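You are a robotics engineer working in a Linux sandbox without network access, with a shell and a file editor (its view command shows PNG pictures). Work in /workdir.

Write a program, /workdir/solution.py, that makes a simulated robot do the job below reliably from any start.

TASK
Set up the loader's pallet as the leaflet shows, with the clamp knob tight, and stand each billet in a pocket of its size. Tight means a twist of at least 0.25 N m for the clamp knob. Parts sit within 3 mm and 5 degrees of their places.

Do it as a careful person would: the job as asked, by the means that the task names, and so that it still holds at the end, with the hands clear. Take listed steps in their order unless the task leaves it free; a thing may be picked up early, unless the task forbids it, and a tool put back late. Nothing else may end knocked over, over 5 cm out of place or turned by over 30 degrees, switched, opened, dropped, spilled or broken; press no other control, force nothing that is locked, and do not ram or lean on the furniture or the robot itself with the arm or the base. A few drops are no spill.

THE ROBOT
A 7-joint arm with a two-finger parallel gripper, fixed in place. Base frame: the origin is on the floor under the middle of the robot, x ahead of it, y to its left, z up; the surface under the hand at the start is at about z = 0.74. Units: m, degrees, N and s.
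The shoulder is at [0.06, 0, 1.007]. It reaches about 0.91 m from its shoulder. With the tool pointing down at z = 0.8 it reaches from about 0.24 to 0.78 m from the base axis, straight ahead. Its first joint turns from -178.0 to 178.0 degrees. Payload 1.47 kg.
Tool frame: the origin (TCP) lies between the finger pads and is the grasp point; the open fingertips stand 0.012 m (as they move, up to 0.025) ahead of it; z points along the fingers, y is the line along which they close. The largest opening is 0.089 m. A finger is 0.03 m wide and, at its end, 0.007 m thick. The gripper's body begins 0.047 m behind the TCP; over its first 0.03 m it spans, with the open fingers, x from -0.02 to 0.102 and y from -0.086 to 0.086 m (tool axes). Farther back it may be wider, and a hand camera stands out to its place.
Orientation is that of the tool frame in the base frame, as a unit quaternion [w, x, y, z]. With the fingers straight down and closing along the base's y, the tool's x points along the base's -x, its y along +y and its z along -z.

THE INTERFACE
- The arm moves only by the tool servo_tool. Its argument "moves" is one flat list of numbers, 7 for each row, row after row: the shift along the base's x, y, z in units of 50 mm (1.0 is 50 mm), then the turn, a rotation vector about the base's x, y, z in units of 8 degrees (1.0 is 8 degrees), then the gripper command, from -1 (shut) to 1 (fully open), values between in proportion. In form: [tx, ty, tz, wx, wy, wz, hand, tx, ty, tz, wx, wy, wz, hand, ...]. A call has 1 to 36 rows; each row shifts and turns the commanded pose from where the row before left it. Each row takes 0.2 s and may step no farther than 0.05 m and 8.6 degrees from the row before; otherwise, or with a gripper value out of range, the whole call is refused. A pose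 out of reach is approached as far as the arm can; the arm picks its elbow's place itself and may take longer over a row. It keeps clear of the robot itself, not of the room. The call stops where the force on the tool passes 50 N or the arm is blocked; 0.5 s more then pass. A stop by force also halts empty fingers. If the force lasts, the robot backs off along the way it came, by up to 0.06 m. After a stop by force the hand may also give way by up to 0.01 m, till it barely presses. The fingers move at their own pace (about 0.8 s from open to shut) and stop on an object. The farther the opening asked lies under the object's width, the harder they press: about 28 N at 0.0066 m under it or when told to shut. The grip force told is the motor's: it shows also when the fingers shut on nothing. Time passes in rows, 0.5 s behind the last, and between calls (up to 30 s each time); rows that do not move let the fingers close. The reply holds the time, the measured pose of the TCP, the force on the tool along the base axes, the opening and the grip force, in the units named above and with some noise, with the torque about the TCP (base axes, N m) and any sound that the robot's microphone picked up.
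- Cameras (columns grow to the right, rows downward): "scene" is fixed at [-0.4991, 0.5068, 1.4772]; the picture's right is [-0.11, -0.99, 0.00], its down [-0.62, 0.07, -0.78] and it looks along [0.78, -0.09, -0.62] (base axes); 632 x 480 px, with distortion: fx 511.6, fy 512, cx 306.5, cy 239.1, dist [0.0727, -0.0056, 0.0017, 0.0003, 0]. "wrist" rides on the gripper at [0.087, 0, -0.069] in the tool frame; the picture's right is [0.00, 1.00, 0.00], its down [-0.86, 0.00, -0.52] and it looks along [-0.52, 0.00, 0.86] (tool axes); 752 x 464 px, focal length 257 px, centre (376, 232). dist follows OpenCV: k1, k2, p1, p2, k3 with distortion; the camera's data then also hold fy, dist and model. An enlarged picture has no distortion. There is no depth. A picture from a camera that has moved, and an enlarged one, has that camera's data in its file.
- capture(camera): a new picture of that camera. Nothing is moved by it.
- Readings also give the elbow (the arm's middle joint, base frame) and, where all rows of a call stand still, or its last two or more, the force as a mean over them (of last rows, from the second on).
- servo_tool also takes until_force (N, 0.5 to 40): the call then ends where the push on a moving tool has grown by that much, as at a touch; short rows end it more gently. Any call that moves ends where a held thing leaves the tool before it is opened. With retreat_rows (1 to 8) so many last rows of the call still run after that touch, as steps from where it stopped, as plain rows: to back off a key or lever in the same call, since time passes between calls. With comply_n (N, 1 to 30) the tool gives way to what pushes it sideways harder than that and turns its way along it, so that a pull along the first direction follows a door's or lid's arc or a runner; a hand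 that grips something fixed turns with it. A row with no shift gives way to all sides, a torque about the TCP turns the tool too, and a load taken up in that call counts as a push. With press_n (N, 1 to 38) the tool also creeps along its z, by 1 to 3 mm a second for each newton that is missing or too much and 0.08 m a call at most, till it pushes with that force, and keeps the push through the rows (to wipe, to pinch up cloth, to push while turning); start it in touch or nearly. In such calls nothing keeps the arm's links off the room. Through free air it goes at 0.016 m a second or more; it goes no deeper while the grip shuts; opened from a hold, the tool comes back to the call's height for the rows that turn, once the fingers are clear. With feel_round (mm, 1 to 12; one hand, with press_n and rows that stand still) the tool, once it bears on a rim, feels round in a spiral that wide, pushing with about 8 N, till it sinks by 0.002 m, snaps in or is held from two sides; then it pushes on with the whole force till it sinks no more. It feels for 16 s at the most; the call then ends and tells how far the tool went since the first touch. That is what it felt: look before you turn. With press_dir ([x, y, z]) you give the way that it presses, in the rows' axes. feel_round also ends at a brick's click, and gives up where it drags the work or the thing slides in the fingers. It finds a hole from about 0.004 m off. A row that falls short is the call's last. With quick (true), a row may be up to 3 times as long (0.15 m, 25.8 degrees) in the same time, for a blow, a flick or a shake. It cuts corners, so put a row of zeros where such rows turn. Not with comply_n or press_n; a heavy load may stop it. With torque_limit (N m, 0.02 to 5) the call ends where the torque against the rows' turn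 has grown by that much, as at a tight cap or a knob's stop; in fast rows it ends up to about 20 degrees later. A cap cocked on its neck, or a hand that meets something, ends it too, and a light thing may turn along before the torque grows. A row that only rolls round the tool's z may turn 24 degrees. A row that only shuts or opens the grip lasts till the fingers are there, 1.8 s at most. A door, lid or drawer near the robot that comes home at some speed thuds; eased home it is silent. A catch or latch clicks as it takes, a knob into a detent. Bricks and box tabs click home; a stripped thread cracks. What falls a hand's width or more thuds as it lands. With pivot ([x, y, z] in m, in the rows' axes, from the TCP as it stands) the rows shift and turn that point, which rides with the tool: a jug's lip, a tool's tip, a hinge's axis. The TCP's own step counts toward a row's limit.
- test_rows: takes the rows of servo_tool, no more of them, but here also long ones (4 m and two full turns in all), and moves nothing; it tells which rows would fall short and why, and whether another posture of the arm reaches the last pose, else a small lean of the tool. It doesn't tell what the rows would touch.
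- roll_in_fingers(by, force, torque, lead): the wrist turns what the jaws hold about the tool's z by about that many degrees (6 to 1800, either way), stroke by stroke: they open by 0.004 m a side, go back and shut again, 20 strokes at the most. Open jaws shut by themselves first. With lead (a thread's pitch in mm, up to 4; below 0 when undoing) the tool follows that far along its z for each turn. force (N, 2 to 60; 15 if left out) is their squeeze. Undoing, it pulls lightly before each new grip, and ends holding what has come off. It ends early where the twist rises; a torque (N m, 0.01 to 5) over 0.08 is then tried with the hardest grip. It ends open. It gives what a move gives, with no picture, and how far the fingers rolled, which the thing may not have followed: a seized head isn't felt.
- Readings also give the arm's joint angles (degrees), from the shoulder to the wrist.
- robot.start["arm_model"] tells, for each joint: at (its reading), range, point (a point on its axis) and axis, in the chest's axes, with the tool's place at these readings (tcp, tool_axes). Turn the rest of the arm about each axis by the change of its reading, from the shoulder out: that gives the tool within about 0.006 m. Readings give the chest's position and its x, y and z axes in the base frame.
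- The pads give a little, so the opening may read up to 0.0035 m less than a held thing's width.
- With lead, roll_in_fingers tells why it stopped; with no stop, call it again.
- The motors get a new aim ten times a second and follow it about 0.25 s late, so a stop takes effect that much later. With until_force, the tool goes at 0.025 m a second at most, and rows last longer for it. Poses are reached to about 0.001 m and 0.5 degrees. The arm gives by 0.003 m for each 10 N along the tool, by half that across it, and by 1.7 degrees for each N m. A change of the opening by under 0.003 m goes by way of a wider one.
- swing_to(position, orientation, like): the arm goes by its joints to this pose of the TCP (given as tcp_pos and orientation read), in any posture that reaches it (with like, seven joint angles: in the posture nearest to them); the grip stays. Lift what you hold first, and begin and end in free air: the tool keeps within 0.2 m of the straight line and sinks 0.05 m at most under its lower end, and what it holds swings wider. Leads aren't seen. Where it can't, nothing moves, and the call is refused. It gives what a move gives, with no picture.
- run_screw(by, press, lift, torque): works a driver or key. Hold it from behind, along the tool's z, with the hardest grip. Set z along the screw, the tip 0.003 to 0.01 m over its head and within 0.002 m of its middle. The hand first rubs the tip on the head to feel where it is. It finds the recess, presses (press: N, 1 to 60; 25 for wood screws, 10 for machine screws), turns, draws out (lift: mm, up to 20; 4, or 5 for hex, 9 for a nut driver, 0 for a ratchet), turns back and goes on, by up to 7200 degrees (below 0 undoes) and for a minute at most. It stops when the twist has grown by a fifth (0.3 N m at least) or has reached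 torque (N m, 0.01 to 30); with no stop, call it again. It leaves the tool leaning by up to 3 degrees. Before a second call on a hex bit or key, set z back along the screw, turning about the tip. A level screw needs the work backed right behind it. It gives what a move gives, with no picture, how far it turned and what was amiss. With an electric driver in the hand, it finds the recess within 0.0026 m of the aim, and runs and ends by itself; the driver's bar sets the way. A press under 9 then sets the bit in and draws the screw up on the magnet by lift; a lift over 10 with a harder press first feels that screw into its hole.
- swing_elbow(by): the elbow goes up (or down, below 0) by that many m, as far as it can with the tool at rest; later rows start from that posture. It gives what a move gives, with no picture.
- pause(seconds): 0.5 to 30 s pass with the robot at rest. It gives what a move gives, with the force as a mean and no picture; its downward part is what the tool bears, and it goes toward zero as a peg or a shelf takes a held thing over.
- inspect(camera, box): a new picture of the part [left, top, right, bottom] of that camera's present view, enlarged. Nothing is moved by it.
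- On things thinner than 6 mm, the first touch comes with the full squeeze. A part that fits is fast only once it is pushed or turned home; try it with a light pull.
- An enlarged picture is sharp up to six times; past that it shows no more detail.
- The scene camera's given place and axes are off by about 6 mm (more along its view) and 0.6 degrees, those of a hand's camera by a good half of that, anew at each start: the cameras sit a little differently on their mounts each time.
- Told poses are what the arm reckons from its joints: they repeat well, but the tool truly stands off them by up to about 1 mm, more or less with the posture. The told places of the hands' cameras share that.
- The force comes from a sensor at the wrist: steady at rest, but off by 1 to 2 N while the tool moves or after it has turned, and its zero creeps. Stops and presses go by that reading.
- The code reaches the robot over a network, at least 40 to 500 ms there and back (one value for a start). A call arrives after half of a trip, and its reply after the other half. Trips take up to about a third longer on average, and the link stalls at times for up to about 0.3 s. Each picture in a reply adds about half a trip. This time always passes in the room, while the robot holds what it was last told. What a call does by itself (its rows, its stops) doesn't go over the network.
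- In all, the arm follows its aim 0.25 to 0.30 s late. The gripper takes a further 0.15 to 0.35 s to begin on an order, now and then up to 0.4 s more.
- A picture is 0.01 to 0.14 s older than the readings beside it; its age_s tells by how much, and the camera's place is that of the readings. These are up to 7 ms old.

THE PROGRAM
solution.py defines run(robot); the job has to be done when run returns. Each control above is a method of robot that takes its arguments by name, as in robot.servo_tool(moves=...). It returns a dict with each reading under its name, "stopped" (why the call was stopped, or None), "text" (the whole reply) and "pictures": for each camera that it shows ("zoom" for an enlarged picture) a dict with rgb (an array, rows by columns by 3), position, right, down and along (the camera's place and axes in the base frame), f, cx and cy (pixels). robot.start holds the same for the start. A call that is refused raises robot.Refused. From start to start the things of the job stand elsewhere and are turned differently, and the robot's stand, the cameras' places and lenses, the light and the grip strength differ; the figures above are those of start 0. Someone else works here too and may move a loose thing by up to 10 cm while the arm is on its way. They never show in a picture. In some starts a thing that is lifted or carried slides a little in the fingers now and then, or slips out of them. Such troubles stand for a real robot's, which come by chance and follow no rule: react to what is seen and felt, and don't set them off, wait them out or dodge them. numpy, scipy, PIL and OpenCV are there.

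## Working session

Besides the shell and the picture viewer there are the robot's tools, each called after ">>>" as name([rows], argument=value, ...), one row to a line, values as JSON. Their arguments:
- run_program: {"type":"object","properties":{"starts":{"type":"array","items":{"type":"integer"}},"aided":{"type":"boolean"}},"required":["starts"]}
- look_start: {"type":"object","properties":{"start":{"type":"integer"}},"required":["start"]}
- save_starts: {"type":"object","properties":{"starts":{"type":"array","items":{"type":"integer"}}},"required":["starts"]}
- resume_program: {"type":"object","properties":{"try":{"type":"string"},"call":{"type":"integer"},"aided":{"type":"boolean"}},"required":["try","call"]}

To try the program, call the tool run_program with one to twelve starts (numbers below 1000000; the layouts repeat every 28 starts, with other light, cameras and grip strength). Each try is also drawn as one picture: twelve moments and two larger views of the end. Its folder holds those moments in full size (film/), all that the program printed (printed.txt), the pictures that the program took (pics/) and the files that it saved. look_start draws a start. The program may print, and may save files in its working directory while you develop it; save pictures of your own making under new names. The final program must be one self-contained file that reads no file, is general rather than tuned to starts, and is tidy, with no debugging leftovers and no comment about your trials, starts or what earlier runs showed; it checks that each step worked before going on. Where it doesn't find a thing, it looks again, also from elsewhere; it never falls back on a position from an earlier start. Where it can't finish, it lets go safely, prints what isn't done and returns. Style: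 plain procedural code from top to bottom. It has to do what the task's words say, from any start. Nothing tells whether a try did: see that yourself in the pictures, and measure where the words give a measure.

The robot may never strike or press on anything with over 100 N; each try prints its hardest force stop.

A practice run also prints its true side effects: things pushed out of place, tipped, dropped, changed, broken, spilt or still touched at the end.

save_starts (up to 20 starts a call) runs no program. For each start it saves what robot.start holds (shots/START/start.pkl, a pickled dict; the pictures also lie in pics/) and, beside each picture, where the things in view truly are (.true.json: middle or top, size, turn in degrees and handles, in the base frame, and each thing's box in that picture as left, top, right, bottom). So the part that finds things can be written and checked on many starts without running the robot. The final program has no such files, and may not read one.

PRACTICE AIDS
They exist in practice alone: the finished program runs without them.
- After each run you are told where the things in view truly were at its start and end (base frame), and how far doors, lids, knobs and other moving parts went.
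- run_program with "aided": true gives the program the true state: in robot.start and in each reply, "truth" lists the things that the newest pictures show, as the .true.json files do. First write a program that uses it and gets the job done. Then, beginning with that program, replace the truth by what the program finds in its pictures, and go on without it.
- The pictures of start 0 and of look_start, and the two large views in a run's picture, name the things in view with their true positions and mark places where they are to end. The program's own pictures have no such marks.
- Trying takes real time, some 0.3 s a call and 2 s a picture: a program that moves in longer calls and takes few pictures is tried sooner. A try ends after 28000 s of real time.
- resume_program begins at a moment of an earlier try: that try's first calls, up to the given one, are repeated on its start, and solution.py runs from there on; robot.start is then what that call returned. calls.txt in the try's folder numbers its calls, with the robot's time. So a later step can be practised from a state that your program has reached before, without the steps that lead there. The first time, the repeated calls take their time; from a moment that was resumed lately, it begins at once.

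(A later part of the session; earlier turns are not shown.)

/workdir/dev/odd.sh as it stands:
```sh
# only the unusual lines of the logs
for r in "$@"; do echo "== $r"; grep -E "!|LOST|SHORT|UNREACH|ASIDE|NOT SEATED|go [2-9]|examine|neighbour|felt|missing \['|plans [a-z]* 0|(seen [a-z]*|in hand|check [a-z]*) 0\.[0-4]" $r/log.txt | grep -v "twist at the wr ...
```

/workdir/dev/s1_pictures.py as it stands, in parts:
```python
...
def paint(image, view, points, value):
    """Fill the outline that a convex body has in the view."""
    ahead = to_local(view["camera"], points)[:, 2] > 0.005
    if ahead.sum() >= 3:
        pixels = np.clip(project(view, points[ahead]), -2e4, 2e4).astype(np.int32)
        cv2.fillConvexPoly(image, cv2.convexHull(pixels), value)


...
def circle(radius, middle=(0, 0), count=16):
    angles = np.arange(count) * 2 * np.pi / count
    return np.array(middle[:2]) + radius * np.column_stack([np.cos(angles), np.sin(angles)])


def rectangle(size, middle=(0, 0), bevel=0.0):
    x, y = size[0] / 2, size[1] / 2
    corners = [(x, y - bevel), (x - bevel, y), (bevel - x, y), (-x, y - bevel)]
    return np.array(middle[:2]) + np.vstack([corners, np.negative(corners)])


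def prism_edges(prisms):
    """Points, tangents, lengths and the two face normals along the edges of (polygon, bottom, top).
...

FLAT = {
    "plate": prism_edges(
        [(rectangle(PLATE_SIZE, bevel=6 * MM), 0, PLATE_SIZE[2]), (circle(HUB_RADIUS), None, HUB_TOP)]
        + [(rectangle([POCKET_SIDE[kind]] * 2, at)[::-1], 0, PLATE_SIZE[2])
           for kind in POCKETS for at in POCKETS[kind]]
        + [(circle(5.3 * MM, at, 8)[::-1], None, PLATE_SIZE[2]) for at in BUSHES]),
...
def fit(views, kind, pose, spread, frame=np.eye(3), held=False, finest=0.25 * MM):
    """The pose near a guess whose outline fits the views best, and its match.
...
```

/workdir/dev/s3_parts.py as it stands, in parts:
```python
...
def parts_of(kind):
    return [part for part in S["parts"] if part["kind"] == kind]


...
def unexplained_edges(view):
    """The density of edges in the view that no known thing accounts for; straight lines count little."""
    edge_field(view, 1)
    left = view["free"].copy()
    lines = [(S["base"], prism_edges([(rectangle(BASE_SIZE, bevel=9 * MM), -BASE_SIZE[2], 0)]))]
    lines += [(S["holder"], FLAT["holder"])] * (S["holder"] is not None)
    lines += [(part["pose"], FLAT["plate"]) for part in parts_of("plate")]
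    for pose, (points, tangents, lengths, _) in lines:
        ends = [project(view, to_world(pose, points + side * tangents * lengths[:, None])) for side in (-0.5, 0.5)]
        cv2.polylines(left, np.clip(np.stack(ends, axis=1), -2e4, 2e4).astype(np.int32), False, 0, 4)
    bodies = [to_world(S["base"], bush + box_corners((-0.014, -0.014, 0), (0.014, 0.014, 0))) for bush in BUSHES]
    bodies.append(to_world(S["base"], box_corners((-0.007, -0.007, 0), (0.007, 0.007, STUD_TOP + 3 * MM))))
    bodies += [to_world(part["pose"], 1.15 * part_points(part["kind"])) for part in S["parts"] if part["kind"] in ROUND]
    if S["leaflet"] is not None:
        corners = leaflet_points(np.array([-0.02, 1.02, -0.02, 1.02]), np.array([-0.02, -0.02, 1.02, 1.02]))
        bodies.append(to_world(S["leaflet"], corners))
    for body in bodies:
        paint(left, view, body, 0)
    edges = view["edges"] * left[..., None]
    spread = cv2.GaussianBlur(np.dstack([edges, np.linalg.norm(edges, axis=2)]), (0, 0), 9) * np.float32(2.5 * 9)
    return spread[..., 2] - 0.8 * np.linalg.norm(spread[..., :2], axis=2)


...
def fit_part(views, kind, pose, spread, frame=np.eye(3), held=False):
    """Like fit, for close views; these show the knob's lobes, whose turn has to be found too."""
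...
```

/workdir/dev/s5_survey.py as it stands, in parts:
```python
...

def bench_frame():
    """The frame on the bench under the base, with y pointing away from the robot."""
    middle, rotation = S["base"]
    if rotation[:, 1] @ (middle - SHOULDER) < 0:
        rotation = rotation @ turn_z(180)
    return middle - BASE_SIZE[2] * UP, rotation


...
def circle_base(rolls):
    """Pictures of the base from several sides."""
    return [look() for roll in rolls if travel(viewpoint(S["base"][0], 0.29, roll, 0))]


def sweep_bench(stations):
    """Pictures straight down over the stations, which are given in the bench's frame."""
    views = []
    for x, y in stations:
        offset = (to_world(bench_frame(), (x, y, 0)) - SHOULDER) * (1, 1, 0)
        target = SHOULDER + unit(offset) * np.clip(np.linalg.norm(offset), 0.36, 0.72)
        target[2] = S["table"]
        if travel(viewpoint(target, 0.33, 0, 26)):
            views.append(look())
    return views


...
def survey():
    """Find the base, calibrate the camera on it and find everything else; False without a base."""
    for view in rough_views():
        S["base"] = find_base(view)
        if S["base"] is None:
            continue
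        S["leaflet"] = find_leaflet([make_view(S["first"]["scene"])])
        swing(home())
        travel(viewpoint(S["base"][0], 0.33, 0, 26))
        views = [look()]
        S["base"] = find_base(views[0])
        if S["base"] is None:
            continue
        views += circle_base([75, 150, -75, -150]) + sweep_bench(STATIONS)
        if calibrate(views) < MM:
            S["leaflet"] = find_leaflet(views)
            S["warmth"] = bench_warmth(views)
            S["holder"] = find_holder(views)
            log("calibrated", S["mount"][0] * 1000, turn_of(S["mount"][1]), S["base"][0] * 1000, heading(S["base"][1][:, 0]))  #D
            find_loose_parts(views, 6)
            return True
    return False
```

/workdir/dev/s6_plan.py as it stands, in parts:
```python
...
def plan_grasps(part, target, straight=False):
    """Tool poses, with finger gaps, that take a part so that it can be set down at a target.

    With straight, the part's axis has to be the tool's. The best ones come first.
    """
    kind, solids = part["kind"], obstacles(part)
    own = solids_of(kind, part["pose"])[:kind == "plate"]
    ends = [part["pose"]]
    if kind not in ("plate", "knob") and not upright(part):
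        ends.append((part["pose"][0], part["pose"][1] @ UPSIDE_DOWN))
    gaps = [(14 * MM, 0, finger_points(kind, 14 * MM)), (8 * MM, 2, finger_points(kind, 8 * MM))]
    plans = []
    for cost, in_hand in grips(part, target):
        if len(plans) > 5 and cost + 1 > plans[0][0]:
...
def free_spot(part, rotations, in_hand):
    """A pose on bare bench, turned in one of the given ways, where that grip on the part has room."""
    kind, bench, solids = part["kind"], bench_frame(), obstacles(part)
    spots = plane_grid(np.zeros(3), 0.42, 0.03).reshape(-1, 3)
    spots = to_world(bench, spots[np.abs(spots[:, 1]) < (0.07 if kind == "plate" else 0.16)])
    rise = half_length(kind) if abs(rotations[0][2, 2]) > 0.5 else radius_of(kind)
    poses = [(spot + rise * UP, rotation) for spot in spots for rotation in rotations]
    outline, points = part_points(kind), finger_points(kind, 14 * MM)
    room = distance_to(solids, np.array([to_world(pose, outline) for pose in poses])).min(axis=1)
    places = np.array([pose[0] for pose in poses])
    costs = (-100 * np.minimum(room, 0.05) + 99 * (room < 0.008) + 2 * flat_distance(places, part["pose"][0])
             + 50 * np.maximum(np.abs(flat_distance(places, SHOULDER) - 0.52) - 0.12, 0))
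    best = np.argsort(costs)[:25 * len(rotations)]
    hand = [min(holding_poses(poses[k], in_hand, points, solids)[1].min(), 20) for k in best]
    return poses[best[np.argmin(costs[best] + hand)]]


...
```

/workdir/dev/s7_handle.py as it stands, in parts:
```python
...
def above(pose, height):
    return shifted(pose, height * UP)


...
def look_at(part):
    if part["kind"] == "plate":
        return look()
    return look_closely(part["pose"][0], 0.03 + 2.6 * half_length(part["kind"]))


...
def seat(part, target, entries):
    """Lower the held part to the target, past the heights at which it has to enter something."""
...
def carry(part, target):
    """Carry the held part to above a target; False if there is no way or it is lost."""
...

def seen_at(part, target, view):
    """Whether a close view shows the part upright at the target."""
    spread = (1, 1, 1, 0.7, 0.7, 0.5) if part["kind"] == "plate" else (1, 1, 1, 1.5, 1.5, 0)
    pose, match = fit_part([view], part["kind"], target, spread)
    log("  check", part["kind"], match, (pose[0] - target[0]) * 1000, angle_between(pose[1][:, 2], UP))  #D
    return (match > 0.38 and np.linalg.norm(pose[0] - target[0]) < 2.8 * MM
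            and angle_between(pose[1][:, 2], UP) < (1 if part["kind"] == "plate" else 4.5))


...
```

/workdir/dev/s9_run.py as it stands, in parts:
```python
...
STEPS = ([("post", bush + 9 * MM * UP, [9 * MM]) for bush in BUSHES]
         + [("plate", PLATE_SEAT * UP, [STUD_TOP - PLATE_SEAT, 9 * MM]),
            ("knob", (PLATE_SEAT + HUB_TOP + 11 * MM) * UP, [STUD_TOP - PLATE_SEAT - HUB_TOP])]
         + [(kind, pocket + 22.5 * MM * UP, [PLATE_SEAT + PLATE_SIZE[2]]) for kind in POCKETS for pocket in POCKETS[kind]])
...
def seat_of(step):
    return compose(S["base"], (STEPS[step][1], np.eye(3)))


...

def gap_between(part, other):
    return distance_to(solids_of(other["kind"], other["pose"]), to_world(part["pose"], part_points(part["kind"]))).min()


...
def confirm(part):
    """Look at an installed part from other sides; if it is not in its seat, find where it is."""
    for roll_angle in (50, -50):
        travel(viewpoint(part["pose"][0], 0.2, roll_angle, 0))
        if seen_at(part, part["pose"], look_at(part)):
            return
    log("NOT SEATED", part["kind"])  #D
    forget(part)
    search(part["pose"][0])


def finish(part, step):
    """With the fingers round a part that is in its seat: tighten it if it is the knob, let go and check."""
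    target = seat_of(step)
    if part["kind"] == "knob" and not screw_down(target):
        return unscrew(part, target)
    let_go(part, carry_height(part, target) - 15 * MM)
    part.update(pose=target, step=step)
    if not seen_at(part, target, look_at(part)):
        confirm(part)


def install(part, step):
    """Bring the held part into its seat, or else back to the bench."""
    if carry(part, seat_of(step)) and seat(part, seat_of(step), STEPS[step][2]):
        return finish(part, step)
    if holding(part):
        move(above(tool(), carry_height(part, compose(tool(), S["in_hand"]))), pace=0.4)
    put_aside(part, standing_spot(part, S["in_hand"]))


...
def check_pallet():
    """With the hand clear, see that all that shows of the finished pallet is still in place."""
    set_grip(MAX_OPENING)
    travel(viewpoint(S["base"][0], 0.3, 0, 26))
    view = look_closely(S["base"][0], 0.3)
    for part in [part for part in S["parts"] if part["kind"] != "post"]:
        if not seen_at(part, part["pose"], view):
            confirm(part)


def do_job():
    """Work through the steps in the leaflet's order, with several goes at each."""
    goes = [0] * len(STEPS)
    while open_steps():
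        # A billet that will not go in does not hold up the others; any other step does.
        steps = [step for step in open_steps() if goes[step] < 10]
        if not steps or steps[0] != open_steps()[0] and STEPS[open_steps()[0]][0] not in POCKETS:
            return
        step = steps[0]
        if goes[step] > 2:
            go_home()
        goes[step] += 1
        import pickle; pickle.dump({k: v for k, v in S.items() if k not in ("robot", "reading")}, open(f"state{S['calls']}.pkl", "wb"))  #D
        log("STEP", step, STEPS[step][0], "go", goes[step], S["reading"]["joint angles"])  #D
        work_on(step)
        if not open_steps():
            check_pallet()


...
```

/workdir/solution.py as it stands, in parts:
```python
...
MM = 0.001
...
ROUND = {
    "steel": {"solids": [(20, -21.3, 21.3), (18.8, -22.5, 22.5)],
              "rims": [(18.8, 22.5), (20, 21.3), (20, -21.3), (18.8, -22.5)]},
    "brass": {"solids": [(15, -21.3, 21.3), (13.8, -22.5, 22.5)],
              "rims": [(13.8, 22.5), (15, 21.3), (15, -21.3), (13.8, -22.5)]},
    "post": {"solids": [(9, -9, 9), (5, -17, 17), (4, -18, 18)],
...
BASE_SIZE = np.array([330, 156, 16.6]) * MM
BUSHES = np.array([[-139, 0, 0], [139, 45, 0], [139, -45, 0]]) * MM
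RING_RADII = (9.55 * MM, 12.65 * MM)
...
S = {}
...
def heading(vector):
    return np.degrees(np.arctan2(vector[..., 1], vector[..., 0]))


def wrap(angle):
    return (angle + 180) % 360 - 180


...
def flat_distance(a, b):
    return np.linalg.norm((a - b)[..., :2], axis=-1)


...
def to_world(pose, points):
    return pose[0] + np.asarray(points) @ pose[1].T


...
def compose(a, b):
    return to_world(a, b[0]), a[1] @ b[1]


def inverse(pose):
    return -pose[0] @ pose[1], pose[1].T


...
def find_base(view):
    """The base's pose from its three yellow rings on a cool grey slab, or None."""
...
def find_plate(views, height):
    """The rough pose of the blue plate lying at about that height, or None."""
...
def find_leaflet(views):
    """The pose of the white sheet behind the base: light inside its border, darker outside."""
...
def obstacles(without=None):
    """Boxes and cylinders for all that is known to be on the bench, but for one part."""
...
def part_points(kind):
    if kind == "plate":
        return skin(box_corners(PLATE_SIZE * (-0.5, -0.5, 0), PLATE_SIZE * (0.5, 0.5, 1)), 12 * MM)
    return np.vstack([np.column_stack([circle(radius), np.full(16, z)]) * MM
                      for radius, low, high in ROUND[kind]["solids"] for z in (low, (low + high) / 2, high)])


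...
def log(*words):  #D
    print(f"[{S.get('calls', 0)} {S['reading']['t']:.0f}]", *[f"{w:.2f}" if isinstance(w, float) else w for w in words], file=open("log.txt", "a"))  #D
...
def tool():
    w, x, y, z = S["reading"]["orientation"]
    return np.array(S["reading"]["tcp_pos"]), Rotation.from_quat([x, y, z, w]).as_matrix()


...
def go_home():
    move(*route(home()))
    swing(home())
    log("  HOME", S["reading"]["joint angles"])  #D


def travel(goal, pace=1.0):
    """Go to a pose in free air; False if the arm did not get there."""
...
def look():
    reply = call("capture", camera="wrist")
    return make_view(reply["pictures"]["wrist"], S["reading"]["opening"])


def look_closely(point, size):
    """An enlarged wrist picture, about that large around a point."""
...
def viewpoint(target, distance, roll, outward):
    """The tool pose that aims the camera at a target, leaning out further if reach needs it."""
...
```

View /workdir/view/a.jpg

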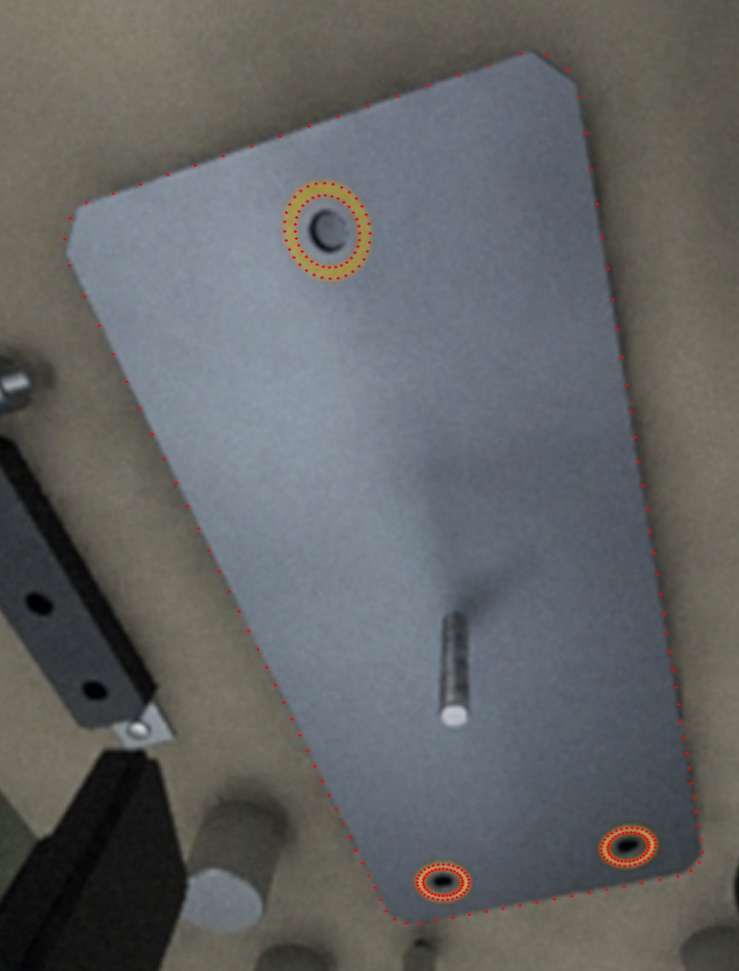

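```bash
cd /workdir && python - <<'E'
def sub(p,a,b,n=1):
    s=open(p).read(); assert s.count(a)>=1,(p,a); 
    if n==1: assert s.count(a)==1,(p,a,s.count(a))
    open(p,'w').write(s.replace(a,b))
sub('dev/s1_pictures.py','''FLAT = {
    "plate"''','''FLAT = {
    "base": prism_edges(
        [(rectangle(BASE_SIZE, bevel=9 * MM), -BASE_SIZE[2], 0)]
        + [(circle(radius, at, 24), None, 0) for radius in RING_RADII for at in BUSHES]),
    "plate"''')
sub('dev/s3_parts.py','''[(S["base"], prism_edges([(rectangle(BASE_SIZE, bevel=9 * MM), -BASE_SIZE[2], 0)]))]
    lines += [(S["holder"], FLAT["holder"])]''','''[(S["base"], FLAT["base"])] + [(S["holder"], FLAT["holder"])]''')
for p in ('dev/s3_parts.py','dev/s5_survey.py','dev/s6_plan.py','dev/s9_run.py'):
    s=open(p).read().replace('def bench_frame():','def BF():').replace('bench_frame()','S["bench"]').replace('def BF():','def bench_frame():'); open(p,'w').write(s)
sub('dev/s5_survey.py','''        views += circle_base(''','''        S["bench"] = bench_frame()
        views += circle_base(''')
sub('dev/s5_survey.py','''            S["leaflet"] = find_leaflet(views)
''','''            S["bench"] = bench_frame()
            S["leaflet"] = find_leaflet(views)
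''')
sub('dev/s6_plan.py','''    kind, bench, solids = part["kind"], S["bench"], obstacles(part)''','''    kind, solids = part["kind"], obstacles(part)''')
sub('dev/s6_plan.py','''to_world(bench, spots''','''to_world(S["bench"], spots''')
sub('dev/s7_handle.py','''def seen_at(part, target, view):
    """Whether a close view shows the part upright at the target."""''','''def seen_at(part, target, views):
    """Whether close views show the part upright at the target."""''')
sub('dev/s7_handle.py','''fit_part([view], part["kind"], target, spread)''','''fit_part(views, part["kind"], target, spread)''')
sub('dev/s9_run.py','''def gap_between(''','''def pallet_outline():
    """What shows of the pallet, and where: the plate once it is on, else the base."""
    plates = [part for part in parts_of("plate") if "step" in part]
    return ("plate", plates[0]["pose"]) if plates else ("base", S["base"])


def follow_pallet(views, guess, doubt):
    """Measure the pallet, which can slide on the bench; False if it is not near the guess."""
    kind, known = pallet_outline()
    for view, part in itertools.product(views, S["parts"]):
        if part["kind"] in ROUND:
            pose = compose(tool(), S["in_hand"]) if part is S["held"] else part["pose"]
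            paint(view["free"], view, to_world(pose, 1.05 * part_points(part["kind"])), 0)
    pose, match = fit(views, kind, guess, doubt * np.array([1, 1, 0, 0, 0, 0.35]))
    log("  pallet", match, (pose[0] - known[0])[:2] * 1000, wrap(heading(pose[1][:, 0]) - heading(known[1][:, 0])))  #D
    if match > 0.45 and flat_distance(to_world(pose, BUSHES), to_world(known, BUSHES)).max() > 1.2 * MM:
        S["base"] = compose(pose, compose(inverse(known), S["base"]))
        for part in S["parts"]:
            if "step" in part:
                part["pose"] = seat_of(part["step"])
    return match > 0.45


def pallet_there():
    return follow_pallet([look()], pallet_outline()[1], 1.2)


def find_pallet():
    """Look from above for a pallet that does not show in its place."""
    kind, known = pallet_outline()
    views = [look() for roll_angle in (0, 50, -50) if travel(viewpoint(known[0], 0.33, roll_angle, 15))]
    for view in views:
        guess = find_base(view) if kind == "base" else find_plate([view], known[0][2])
        if guess is not None and follow_pallet(views, above(guess, known[0][2] - guess[0][2]), 3):
            return


def gap_between(''')
sub('dev/s9_run.py','''    for roll_angle in (50, -50):
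        travel(viewpoint(part["pose"][0], 0.2, roll_angle, 0))
        if seen_at(part, part["pose"], look_at(part)):
            return
''','''    views = []
    for roll_angle in (50, -50, 0):
        travel(viewpoint(part["pose"][0], 0.2, roll_angle, 0))
        views.append(look_at(part))
        if seen_at(part, part["pose"], views):
            return
''')
sub('dev/s9_run.py','''    if not seen_at(part, target, look_at(part)):
        confirm(part)
''','''    if part["kind"] != "plate" and not pallet_there():
        find_pallet()
    if not seen_at(part, part["pose"], [look_at(part)]):
        confirm(part)
''')
sub('dev/s9_run.py','''    if carry(part, seat_of(step)) and seat(part, seat_of(step), STEPS[step][2]):
        return finish(part, step)
''','''    carried = carry(part, seat_of(step))
    if carried and part["kind"] != "plate" and not pallet_there():
        find_pallet()
        carried = carry(part, seat_of(step))
    if carried and seat(part, seat_of(step), STEPS[step][2]):
        return finish(part, step)
''')
sub('dev/s9_run.py','''    travel(viewpoint(S["base"][0], 0.3, 0, 26))
    view = look_closely(S["base"][0], 0.3)
    for part in [part for part in S["parts"] if part["kind"] != "post"]:
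        if not seen_at(part, part["pose"], view):
''','''    views = [look_closely(S["base"][0], 0.3) for roll_angle in (-60, 60, 0)
             if travel(viewpoint(S["base"][0], 0.3, roll_angle, 26 * (roll_angle == 0)))]
    for part in [part for part in S["parts"] if part["kind"] != "post"]:
        if not (views and seen_at(part, part["pose"], views)):
''')
sub('dev/s9_run.py','''        if goes[step] > 2:
            go_home()
''','''        if goes[step] > 2:
            go_home()
            find_pallet()
''')
E
sh dev/build.sh && python -W error -c "import solution" && grep -n "bench_frame\|S\[\"bench\"\]" solution.py | cut -c1-150
```

```text
544:    spots = to_world(S["bench"], spots[np.abs(spots[:, 1]) < 0.36])
675:    positions = to_world(S["bench"], tries[np.abs(tries[:, 1] + 0.16) < 0.06])
683:    around = to_world(S["bench"], prism_edges([(rectangle(BASE_SIZE + 0.06), None, 0)])[0])
987:def bench_frame():
1045:        offset = (to_world(S["bench"], (x, y, 0)) - SHOULDER) * (1, 1, 0)
1073:    log("examine", to_local(S["bench"], spot) * 1000, [(p["kind"], round(p["match"], 2), round(p["pose"][1][2, 2], 1)) for p in pool], missing_ki
1085:        log("plate", height, plate["match"], to_local(S["bench"], plate["pose"][0]) * 1000, angle_between(plate["pose"][1][:, 2], UP))  #D
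1112:    u, v, _ = to_local(S["bench"], near)
1131:        S["bench"] = bench_frame()
1134:            S["bench"] = bench_frame()
1259:    spots = to_world(S["bench"], spots[np.abs(spots[:, 1]) < (0.07 if kind == "plate" else 0.16)])
1648:        log("ASIDE", part["kind"], to_local(S["bench"], spot[0]) * 1000, spot[1][:, 2])  #D
```

>>> run_program(starts=[29,30,31,32,34,35,36,39])

```text
start 29: the program ran to its end; ended at 826 s after 413 calls; force stops 0; side effects: none; picture: runs/019_start29/film.png
truly, at the start (base frame, m): support post middle [0.154, 0.338, 0.758], turned -15.0 degrees; support post middle [0.119, 0.368, 0.758], turned 117.0 degrees; support post middle [0.394, 0.18, 0.758], turned -94.0 degrees; grid plate middle [0.003, 0.698, 0.752], turned 146.0 degrees; steel billet middle [0.286, 0.268, 0.762], turned -97.0 degrees; steel billet middle [0.496, 0.159, 0.762], turned 64.0 degrees; steel billet middle [0.483, 0.29, 0.762], turned -84.0 degrees; steel billet middle [0.624, 0.168, 0.762], turned 14.0 degrees; brass billet middle [0.37, 0.127, 0.762], turned 113.0 degrees; brass billet middle [0.269, 0.176, 0.762], turned -100.0 degrees; brass billet middle [0.447, 0.057, 0.762], turned -76.0 degrees; brass billet middle [0.54, 0.206, 0.762], turned -98.0 degrees; clamp knob middle [0.409, 0.252, 0.751], turned 107.0 degrees; pallet base middle [0.315, 0.456, 0.777], turned -45.0 degrees
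truly, at the end (base frame, m): support post middle [0.38, 0.324, 0.765], turned -30.0 degrees; support post middle [0.443, 0.388, 0.765], turned -79.0 degrees; grid plate middle [0.314, 0.454, 0.786], turned -45.0 degrees; steel billet middle [0.372, 0.444, 0.778], turned -114.0 degrees; steel billet middle [0.265, 0.551, 0.778], turned 154.0 degrees; steel billet middle [0.304, 0.513, 0.778], turned -55.0 degrees; steel billet middle [0.41, 0.406, 0.778], turned 104.0 degrees; brass billet middle [0.322, 0.394, 0.778], turned 159.0 degrees; brass billet middle [0.255, 0.464, 0.778], turned -71.0 degrees; brass billet middle [0.361, 0.356, 0.778], turned -31.0 degrees; brass billet middle [0.216, 0.503, 0.778], turned -53.0 degrees; clamp knob middle [0.313, 0.454, 0.81], turned 82.0 degrees; pallet base middle [0.313, 0.454, 0.777], turned -45.0 degrees; leaflet middle [0.405, 0.708, 0.873], turned -33.0 degrees
The pallet is set up.

start 30: the program ran to its end; ended at 592 s after 282 calls; force stops 0; side effects: none; picture: runs/019_start30/film.png
truly, at the start (base frame, m): support post middle [0.324, 0.272, 0.758], turned 138.0 degrees; support post middle [0.535, 0.265, 0.758], turned 90.0 degrees; support post middle [0.188, 0.537, 0.758], turned -23.0 degrees; grid plate middle [0.107, 0.724, 0.752], turned 87.0 degrees; steel billet middle [0.38, 0.169, 0.762], turned 10.0 degrees; steel billet middle [0.608, 0.312, 0.762], turned -51.0 degrees; steel billet middle [0.838, 0.296, 0.762], turned 121.0 degrees; steel billet middle [0.663, 0.221, 0.762], turned -10.0 degrees; brass billet middle [0.662, 0.353, 0.762], turned 10.0 degrees; brass billet middle [0.612, 0.395, 0.762], turned 112.0 degrees; brass billet middle [0.446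, 0.238, 0.762], turned 34.0 degrees; brass billet middle [0.551, 0.174, 0.762], turned 112.0 degrees; clamp knob middle [0.633, 0.101, 0.751], turned -19.0 degrees; pallet base middle [0.385, 0.456, 0.777], turned -45.0 degrees
truly, at the end (base frame, m): support post middle [0.452, 0.326, 0.765], turned 139.0 degrees; support post middle [0.516, 0.389, 0.765], turned 104.0 degrees; support post middle [0.287, 0.554, 0.765], turned -39.0 degrees; grid plate middle [0.386, 0.455, 0.786], turned -45.0 degrees; steel billet middle [0.38, 0.169, 0.762], turned 10.0 degrees; steel billet middle [0.608, 0.312, 0.762], turned -51.0 degrees; steel billet middle [0.838, 0.296, 0.762], turned 121.0 degrees; steel billet middle [0.663, 0.221, 0.762], turned -10.0 degrees; brass billet middle [0.662, 0.353, 0.762], turned 10.0 degrees; brass billet middle [0.612, 0.395, 0.762], turned 112.0 degrees; brass billet middle [0.446, 0.238, 0.762], turned 34.0 degrees; brass billet middle [0.551, 0.174, 0.762], turned 112.0 degrees; clamp knob middle [0.385, 0.456, 0.81], turned -11.0 degrees; pallet base middle [0.385, 0.456, 0.777], turned -45.0 degrees; leaflet middle [0.603, 0.646, 0.873], turned -39.0 degrees
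Not done: clamp knob, steel billet, steel billet, steel billet, steel billet, brass billet, brass billet, brass billet, brass billet

start 31: the program ran to its end; ended at 883 s after 427 calls; force stops 0; side effects: none; picture: runs/019_start31/film.png
truly, at the start (base frame, m): support post middle [0.168, 0.512, 0.758], turned 44.0 degrees; support post middle [0.235, 0.288, 0.758], turned 150.0 degrees; support post middle [0.525, 0.483, 0.758], turned 172.0 degrees; grid plate middle [0.067, 0.724, 0.752], turned -174.0 degrees; steel billet middle [0.526, 0.358, 0.762], turned 35.0 degrees; steel billet middle [0.435, 0.193, 0.762], turned 152.0 degrees; steel billet middle [0.606, 0.174, 0.762], turned 26.0 degrees; steel billet middle [0.612, 0.323, 0.762], turned -167.0 degrees; brass billet middle [0.491, 0.307, 0.762], turned 113.0 degrees; brass billet middle [0.261, 0.331, 0.762], turned 5.0 degrees; brass billet middle [0.317, 0.218, 0.762], turned 115.0 degrees; brass billet middle [0.578, 0.397, 0.762], turned -17.0 degrees; clamp knob middle [0.328, 0.305, 0.751], turned 6.0 degrees; pallet base middle [0.35, 0.491, 0.777], turned -45.0 degrees
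truly, at the end (base frame, m): support post middle [0.252, 0.59, 0.765], turned 43.0 degrees; support post middle [0.48, 0.425, 0.765], turned -158.0 degrees; grid plate middle [0.35, 0.492, 0.786], turned -45.0 degrees; steel billet middle [0.34, 0.55, 0.778], turned 65.0 degrees; steel billet middle [0.301, 0.589, 0.778], turned -133.0 degrees; steel billet middle [0.446, 0.441, 0.778], turned 117.0 degrees; steel billet middle [0.409, 0.481, 0.778], turned -167.0 degrees; brass billet middle [0.358, 0.434, 0.778], turned 143.0 degrees; brass billet middle [0.291, 0.501, 0.778], turned 20.0 degrees; brass billet middle [0.252, 0.54, 0.778], turned 145.0 degrees; brass billet middle [0.397, 0.395, 0.778], turned 123.0 degrees; clamp knob middle [0.35, 0.491, 0.81], turned -31.0 degrees; pallet base middle [0.35, 0.491, 0.777], turned -45.0 degrees; leaflet middle [0.518, 0.74, 0.873], turned -60.0 degrees
The pallet is set up.

start 32: the program ran to its end; ended at 799 s after 401 calls; force stops 0; side effects: none; picture: runs/019_start32/film.png
truly, at the start (base frame, m): support post middle [0.369, 0.182, 0.758], turned 65.0 degrees; support post middle [0.25, 0.325, 0.758], turned -128.0 degrees; support post middle [0.421, 0.163, 0.758], turned 126.0 degrees; grid plate middle [0.24, 0.637, 0.752], turned 128.0 degrees; steel billet middle [0.823, 0.313, 0.762], turned -156.0 degrees; steel billet middle [0.725, 0.266, 0.762], turned -90.0 degrees; steel billet middle [0.595, 0.042, 0.762], turned 86.0 degrees; steel billet middle [0.742, 0.101, 0.762], turned 123.0 degrees; brass billet middle [0.681, 0.052, 0.762], turned 62.0 degrees; brass billet middle [0.68, 0.151, 0.762], turned -160.0 degrees; brass billet middle [0.781, 0.218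, 0.762], turned -94.0 degrees; brass billet middle [0.661, 0.381, 0.762], turned -67.0 degrees; clamp knob middle [0.62, -0.03, 0.751], turned -38.0 degrees
truly, at the end (base frame, m): support post middle [0.558, 0.22, 0.765], turned 65.0 degrees; support post middle [0.393, 0.448, 0.765], turned -128.0 degrees; support post middle [0.621, 0.283, 0.765], turned 126.0 degrees; grid plate middle [0.491, 0.35, 0.786], turned -45.0 degrees; steel billet middle [0.588, 0.301, 0.778], turned 174.0 degrees; steel billet middle [0.481, 0.408, 0.778], turned 165.0 degrees; steel billet middle [0.549, 0.339, 0.778], turned 115.0 degrees; steel billet middle [0.442, 0.447, 0.778], turned -148.0 degrees; brass billet middle [0.393, 0.397, 0.778], turned 107.0 degrees; brass billet middle [0.5, 0.291, 0.778], turned -160.0 degrees; brass billet middle [0.539, 0.252, 0.778], turned -79.0 degrees; brass billet middle [0.432, 0.359, 0.778], turned 67.0 degrees; clamp knob middle [0.491, 0.35, 0.81], turned -45.0 degrees; pallet base middle [0.491, 0.35, 0.777], turned -45.0 degrees; leaflet middle [0.644, 0.613, 0.873], turned -47.0 degrees
The pallet is set up.

start 34: the program ran to its end; ended at 836 s after 404 calls; force stops 0; side effects: none; picture: runs/019_start34/film.png
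truly, at the start (base frame, m): support post middle [0.565, 0.316, 0.758], turned 91.0 degrees; support post middle [0.367, 0.279, 0.758], turned 62.0 degrees; support post middle [0.358, -0.174, 0.758], turned -82.0 degrees; grid plate middle [0.554, 0.442, 0.752], turned 8.0 degrees; steel billet middle [0.515, -0.198, 0.762], turned -122.0 degrees; steel billet middle [0.341, -0.062, 0.762], turned 165.0 degrees; steel billet middle [0.517, -0.371, 0.762], turned -37.0 degrees; steel billet middle [0.438, -0.183, 0.762], turned -100.0 degrees; brass billet middle [0.421, -0.107, 0.762], turned 156.0 degrees; brass billet middle [0.393, -0.239, 0.762], turned 94.0 degrees; brass billet middle [0.668, -0.031, 0.762], turned 37.0 degrees; brass billet middle [0.646, -0.263, 0.762], turned -86.0 degrees; clamp knob middle [0.363, 0.008, 0.751], turned -12.0 degrees; pallet base middle [0.545, 0.1, 0.777], turned -90.0 degrees
truly, at the end (base frame, m): support post middle [0.545, 0.239, 0.765], turned 91.0 degrees; support post middle [0.5, -0.039, 0.765], turned 16.0 degrees; support post middle [0.59, -0.039, 0.765], turned -53.0 degrees; grid plate middle [0.546, 0.1, 0.786], turned -90.0 degrees; steel billet middle [0.579, 0.052, 0.778], turned -107.0 degrees; steel billet middle [0.579, 0.149, 0.778], turned -165.0 degrees; steel billet middle [0.579, -0.002, 0.778], turned -51.0 degrees; steel billet middle [0.58, 0.204, 0.778], turned -10.0 degrees; brass billet middle [0.511, 0.052, 0.778], turned -174.0 degrees; brass billet middle [0.51, 0.203, 0.778], turned 154.0 degrees; brass billet middle [0.51, 0.149, 0.778], turned 67.0 degrees; brass billet middle [0.51, -0.003, 0.778], turned -56.0 degrees; clamp knob middle [0.545, 0.1, 0.81], turned -37.0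 degrees; pallet base middle [0.545, 0.1, 0.777], turned -90.0 degrees; leaflet middle [0.827, -0.018, 0.873], turned -88.0 degrees
The pallet is set up.

start 35: the program ran to its end; ended at 830 s after 397 calls; force stops 0; side effects: none; picture: runs/019_start35/film.png
truly, at the start (base frame, m): support post middle [0.375, 0.047, 0.758], turned -57.0 degrees; support post middle [0.454, 0.346, 0.758], turned 55.0 degrees; support post middle [0.43, 0.055, 0.758], turned -54.0 degrees; grid plate middle [0.497, 0.545, 0.752], turned 62.0 degrees; steel billet middle [0.391, -0.098, 0.762], turned -160.0 degrees; steel billet middle [0.576, -0.065, 0.762], turned -81.0 degrees; steel billet middle [0.402, -0.262, 0.762], turned -178.0 degrees; steel billet middle [0.684, -0.107, 0.762], turned -8.0 degrees; brass billet middle [0.351, -0.191, 0.762], turned 19.0 degrees; brass billet middle [0.498, -0.169, 0.762], turned 120.0 degrees; brass billet middle [0.392, -0.025, 0.762], turned -60.0 degrees; brass billet middle [0.759, -0.113, 0.762], turned 105.0 degrees; clamp knob middle [0.337, 0.118, 0.751], turned -94.0 degrees; pallet base middle [0.545, 0.15, 0.777], turned -90.0 degrees; leaflet middle [0.82, 0.283, 0.873], turned -88.0 degrees
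truly, at the end (base frame, m): support post middle [0.5, 0.011, 0.765], turned -73.0 degrees; support post middle [0.59, 0.011, 0.765], turned -69.0 degrees; grid plate middle [0.546, 0.15, 0.786], turned -90.0 degrees; steel billet middle [0.579, 0.254, 0.778], turned -85.0 degrees; steel billet middle [0.58, 0.199, 0.778], turned -51.0 degrees; steel billet middle [0.579, 0.048, 0.778], turned -87.0 degrees; steel billet middle [0.579, 0.103, 0.778], turned -8.0 degrees; brass billet middle [0.511, 0.254, 0.778], turned 79.0 degrees; brass billet middle [0.511, 0.102, 0.778], turned 150.0 degrees; brass billet middle [0.511, 0.199, 0.778], turned -29.0 degrees; brass billet middle [0.51, 0.048, 0.778], turned -15.0 degrees; clamp knob middle [0.545, 0.15, 0.81], turned -153.0 degrees; pallet base middle [0.545, 0.15, 0.777], turned -90.0 degrees; leaflet middle [0.82, 0.283, 0.873], turned -88.0 degrees
The pallet is set up.

start 36: the program ran to its end; ended at 852 s after 396 calls; force stops 0; side effects: none; picture: runs/019_start36/film.png
truly, at the start (base frame, m): support post middle [0.355, 0.229, 0.758], turned 177.0 degrees; support post middle [0.371, 0.313, 0.758], turned 67.0 degrees; support post middle [0.386, 0.263, 0.758], turned 76.0 degrees; grid plate middle [0.114, 0.762, 0.752], turned 61.0 degrees; steel billet middle [0.496, 0.291, 0.762], turned 160.0 degrees; steel billet middle [0.451, 0.127, 0.762], turned -70.0 degrees; steel billet middle [0.588, 0.38, 0.762], turned -105.0 degrees; steel billet middle [0.593, 0.231, 0.762], turned 166.0 degrees; brass billet middle [0.787, 0.41, 0.762], turned -9.0 degrees; brass billet middle [0.304, 0.354, 0.762], turned 177.0 degrees; brass billet middle [0.296, 0.276,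 0.762], turned 151.0 degrees; brass billet middle [0.49, 0.547, 0.762], turned 114.0 degrees; clamp knob middle [0.132, 0.537, 0.751], turned -145.0 degrees
truly, at the end (base frame, m): support post middle [0.416, 0.361, 0.765], turned 177.0 degrees; support post middle [0.252, 0.59, 0.765], turned 97.0 degrees; support post middle [0.48, 0.425, 0.765], turned 76.0 degrees; grid plate middle [0.35, 0.492, 0.786], turned -45.0 degrees; steel billet middle [0.409, 0.481, 0.778], turned 159.0 degrees; steel billet middle [0.447, 0.442, 0.778], turned 30.0 degrees; steel billet middle [0.341, 0.549, 0.778], turned -75.0 degrees; steel billet middle [0.302, 0.589, 0.778], turned -119.0 degrees; brass billet middle [0.396, 0.393, 0.778], turned 6.0 degrees; brass billet middle [0.291, 0.502, 0.778], turned -169.0 degrees; brass billet middle [0.359, 0.433, 0.778], turned 165.0 degrees; brass billet middle [0.253, 0.54, 0.778], turned 114.0 degrees; clamp knob middle [0.35, 0.491, 0.81], turned 153.0 degrees; pallet base middle [0.35, 0.491, 0.777], turned -45.0 degrees; leaflet middle [0.604, 0.66, 0.873], turned -51.0 degrees
The pallet is set up.

start 39: the program ran to its end; ended at 804 s after 374 calls; force stops 0; side effects: none; picture: runs/019_start39/film.png
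truly, at the start (base frame, m): support post middle [0.166, 0.371, 0.758], turned 26.0 degrees; support post middle [0.306, 0.18, 0.758], turned 138.0 degrees; support post middle [0.204, 0.265, 0.758], turned 16.0 degrees; grid plate middle [0.142, 0.54, 0.752], turned -126.0 degrees; steel billet middle [0.467, 0.092, 0.762], turned -31.0 degrees; steel billet middle [0.614, 0.209, 0.762], turned 137.0 degrees; steel billet middle [0.547, 0.031, 0.762], turned 72.0 degrees; steel billet middle [0.773, 0.186, 0.762], turned -81.0 degrees; brass billet middle [0.665, 0.169, 0.762], turned -108.0 degrees; brass billet middle [0.248, 0.238, 0.762], turned -35.0 degrees; brass billet middle [0.791, 0.312, 0.762], turned -9.0 degrees; brass billet middle [0.563, 0.256, 0.762], turned -11.0 degrees; clamp knob middle [0.41, 0.123, 0.751], turned -45.0 degrees; pallet base middle [0.385, 0.385, 0.777], turned -45.0 degrees; leaflet middle [0.608, 0.548, 0.873], turned -40.0 degrees
truly, at the end (base frame, m): support post middle [0.287, 0.484, 0.765], turned 10.0 degrees; support post middle [0.516, 0.319, 0.765], turned 138.0 degrees; support post middle [0.451, 0.255, 0.765], turned -14.0 degrees; grid plate middle [0.386, 0.385, 0.786], turned -45.0 degrees; steel billet middle [0.444, 0.375, 0.778], turned -16.0 degrees; steel billet middle [0.374, 0.443, 0.778], turned -172.0 degrees; steel billet middle [0.337, 0.482, 0.778], turned 177.0 degrees; steel billet middle [0.482, 0.336, 0.778], turned -112.0 degrees; brass billet middle [0.288, 0.433, 0.778], turned -60.0 degrees; brass billet middle [0.327, 0.395, 0.778], turned -6.0 degrees; brass billet middle [0.434, 0.287, 0.778], turned 6.0 degrees; brass billet middle [0.395, 0.326, 0.778], turned 19.0 degrees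; clamp knob middle [0.385, 0.385, 0.81], turned -58.0 degrees; pallet base middle [0.385, 0.385, 0.777], turned -45.0 degrees; leaflet middle [0.608, 0.548, 0.873], turned -40.0 degrees
The pallet is set up.
```

```bash
cd /workdir; sed -n '/STEP 4 knob go 1/,$p' runs/019_start30/log.txt | cut -c1-260 | head -50; N=14 sh dev/odd.sh runs/019_start{29,31,32,34,35,36,39}
```

```text
[130 184] STEP 4 knob go 1 [73.8, 24.0, -17.1, 104.6, -5.9, 52.6, 94.3]
[130 184] plans knob 8 2.45 [ 4.92 -0.    0.  ] 14.00 [ 0.    0.   21.03]
[134 188]   seen knob 0.88 [-0.43  0.25  0.  ]
[137 193]   seen knob 0.89 [-0.25 -0.46  0.  ]
[140 197]   shut 39.30 27.30 [0.  0.2 0. ]
[145 204]   pallet 0.73 [ 0.46 -0.49] 0.06
[147 207]   in hand 0.87 [ 0.67 -1.07  8.88] [0.04 0.07 0.97]
[150 210]   hanging [-0.1 -0.1 -0.4] [-0.01 -0.43 19.19] short 0.00
[151 212]   lowered [ 0.09 -0.03  9.69] [0.  0.  0.3] [ 0.04 -0.01  0.01]
[152 278]   rolled 1080.00 7 [70.4, 26.1, -18.1, 104.2, 10.3, 51.8, 170.4]
[153 278]   knob 0.86 [1.2  0.4  4.24]
[154 340]   rolled 910.00 6 [79.0, 28.4, -28.4, 104.0, 18.1, 52.4, 175.4]
[155 340]   knob 0.84 [1.07 0.29 0.26]
[155 376]   ! roll_in_fingers ['stopped: the twist at the wrist rose to the torque asked for']
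[156 376]   rolled 183.00 4 [51.5, 25.1, 2.8, 104.9, 0.4, 50.3, 31.0]
[157 376]   knob 0.87 [-0.33 -0.31 -0.85]
[157 379]   ! roll_in_fingers ['stopped: the jaws are shut, and hold nothing']
[158 379]   rolled 0.00 0 [51.5, 24.9, 2.7, 104.8, 0.1, 50.8, 30.9]
[158 381]   ! roll_in_fingers ['stopped: the jaws are shut, and hold nothing']
[159 381]   rolled 0.00 0 [51.5, 24.9, 2.7, 104.8, 0.1, 50.8, 30.9]
[159 383]   ! roll_in_fingers ['stopped: the jaws are shut, and hold nothing']
[160 383]   rolled 0.00 0 [51.5, 24.9, 2.7, 104.8, 0.1, 50.8, 30.9]
[161 383]   knob 0.82 [-0.24 -0.16 -0.54]
[161 386]   ! roll_in_fingers ['stopped: the jaws are shut, and hold nothing']
[162 386]   rolled 0.00 0 [51.5, 24.9, 2.7, 104.8, 0.1, 50.8, 30.9]
[162 388]   ! roll_in_fingers ['stopped: the jaws are shut, and hold nothing']
[163 388]   rolled 0.00 0 [51.5, 24.9, 2.7, 104.8, 0.1, 50.8, 30.9]
[164 389] LOST knob 0.00 [0.39 0.45 0.84]
[178 406] examine [  36. -148.   14.] [('knob', 0.6, np.float64(-0.3)), ('knob', 0.49, np.float64(-0.3)), ('knob', 0.23, np.float64(-0.3)), ('knob', 0.13, np.float64(-1.0))] []
[178 406] parts brass0.76 steel0.76 steel0.75 brass0.74 steel0.74 steel0.74 brass0.73 brass0.69 knob0.60 missing []
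[178 406] STEP 4 knob go 2 [46.7, 0.2, 7.9, 136.7, -0.1, 43.1, -38.5]
[178 406] plans knob 0
[178 406] ASIDE knob [-210. -150.   11.] [0. 0. 1.]
[178 406] plans knob 6 7.54 [-19.3  -18.53   5.5 ] 14.00 [-4.   -0.    9.23]
[178 406] ASIDE knob [-210.  -120.    19.3] [-1.  0.  0.]
[181 414]   seen knob 0.71 [ 3.37 12.61 -0.  ]
[181 414] STEP 4 knob go 3 [58.1, 18.9, 4.3, 110.0, 3.7, 69.7, 15.1]
[181 414] plans knob 6 4.84 [ -8.84  14.63 -14.92] 14.00 [-2.16  0.   16.65]
[181 414] ASIDE knob [-210.  -120.    19.3] [1. 0. 0.]
[184 418]   seen knob 0.62 [ 5.99 -2.96 -0.  ]
[186 422]   HOME [54.9, -21.1, -0.1, 128.1, -0.2, 52.9, 0.2]
[192 430]   pallet 0.82 [ 0.35 -0.64] 0.07
[192 430] STEP 4 knob go 4 [48.6, 5.6, -1.2, 110.1, 2.6, 49.4, 41.4]
[192 430] plans knob 0
[192 430] ASIDE knob [-210. -150.   11.] [0. 0. 1.]
[192 430] plans knob 6 7.43 [-17.14 -20.34  -5.93] 14.00 [-4.   -0.    7.53]
[192 430] ASIDE knob [-210.  -120.    19.3] [1. 0. 0.]
[195 438]   seen knob 0.61 [ 15.07 -13.67   0.  ]
[197 442]   HOME [52.2, -20.9, 2.1, 127.9, 1.3, 53.1, -0.8]
[203 450]   pallet 0.83 [ 0.49 -0.54] 0.06
== runs/019_start29
[71 115]   felt [-3.01 -1.54 -0.54]
[98 155]   felt [-1.22 -2.4  -1.13]
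[153 247]   felt [-1.79 -3.44  7.71]
[172 475]   MOVE SHORT [0.14 0.32 6.47] [ 0.09 -0.21  0.03] [-4.94 -0.    0.  ] 0.28 [51.3, -3.6, -1.4, 153.2, -0.4, 30.2, 5.3] stopped in row 14: the force on the tool changed by as much as was asked
[173 477] STEP 5 steel go 2 [50.5, -17.8, -0.4, 146.9, -0.5, 51.1, 5.3]
[177 480]   seen steel 0.10 [ 5.1  -5.92  0.  ]
[184 486] STEP 5 steel go 3 [50.1, -34.7, -0.8, 157.4, -0.9, 31.4, 0.6]
[339 713]   felt [-0.5  -2.32 -0.81]
[409 817]   check plate 0.48 [ 0.2  -0.34 -1.19] 0.16
[409 817]   check brass 0.49 [ 0.12 -1.71 -1.57] 3.31
== runs/019_start31
[261 610]   felt [-1.14 -2.53  0.09]
[355 762]   ! servo_tool ['heard: thud', 'stopped in row 9: the held thing left the tool; the commanded pose is now the measured one', 'heard: thud']
[356 762]   MOVE SHORT [ 8.93  0.72 -0.1 ] [ 0.03  0.09 -0.73] [-4.62 -0.17  0.01] 0.46 [30.8, 15.8, 19.4, 110.6, -6.2, 54.9, 9.1] stopped in row 9: the held thing left the tool; the commanded pose is
[356 762] LOST brass 0.00 [0.41 0.39 0.89]
[370 783] examine [280. 168.  14.] [('brass', 0.74, np.float64(0.0)), ('brass', 0.28, np.float64(0.0)), ('brass', 0.15, np.float64(1.0)), ('brass', 0.14, np.float64(1.0))] []
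[370 783] STEP 12 brass go 2 [23.8, 51.5, 19.1, 64.4, -18.7, 54.9, -30.2]
[370 783] ASIDE brass [300.   60.   22.5] [0. 0. 1.]
[392 822] STEP 12 brass go 3 [32.4, 44.3, 16.3, 73.4, -44.0, 78.4, -59.7]
== runs/019_start32
[269 588]   felt [-7.85 -0.24  3.1 ]
[276 606]   felt [-2.47  1.11  0.25]
[335 697]   felt [-0.44 -0.36 -0.42]
== runs/019_start34
[107 182]   seen plate 0.44 [ -4.22 -24.11   0.  ]
[108 184] STEP 3 plate go 2 [29.0, 46.2, 20.9, 67.6, -16.2, 69.3, -47.7]
[111 186]   seen plate 0.41 [ -4.5  -24.26   0.  ]
[118 194] STEP 3 plate go 3 [28.2, 25.0, 12.7, 93.9, -8.2, 35.7, 4.9]
[168 280]   felt [-1.04 -0.75  8.37]
[284 642]   felt [-1.56  0.23 -0.45]
[311 685]   felt [-0.7   0.28 -0.43]
== runs/019_start35
[71 124]   felt [-1.65  0.01 -0.69]
[98 162]   felt [-1.49  0.07 -1.07]
[265 613]   felt [-1.63 -0.38 -0.73]
[317 693]   felt [ 0.08 -0.25 -0.43]
[387 810]   check plate 0.46 [-0.32  0.07 -1.03] 0.17
[387 810]   check brass 0.49 [-0.05  0.95 -1.18] 2.27
[393 822]   check steel 0.48 [-0.23  0.55  0.21] 2.83
[393 822]   check brass 0.47 [-1.29 -0.63 -0.87] 4.54
== runs/019_start36
[71 134]   felt [-1.48 -0.51 -1.1 ]
[151 267]   felt [-1.78 -0.81  8.19]
[248 600]   seen steel 0.05 [ 2.85 -1.6   0.  ]
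[249 602] STEP 8 steel go 2 [27.3, -5.5, -9.2, 136.4, -1.0, 48.8, 3.9]
[252 604]   seen steel 0.06 [  8.99 -12.1    0.  ]
[259 613] STEP 8 steel go 3 [30.6, -21.8, -9.9, 148.0, -7.2, 27.8, 5.1]
[392 842]   check plate 0.49 [ 0.53 -0.23 -0.57] 0.18
== runs/019_start39
[185 490]   felt [-1.71  0.49 -1.06]
[335 739]   felt [ 0.48 -0.06 -0.87]
```

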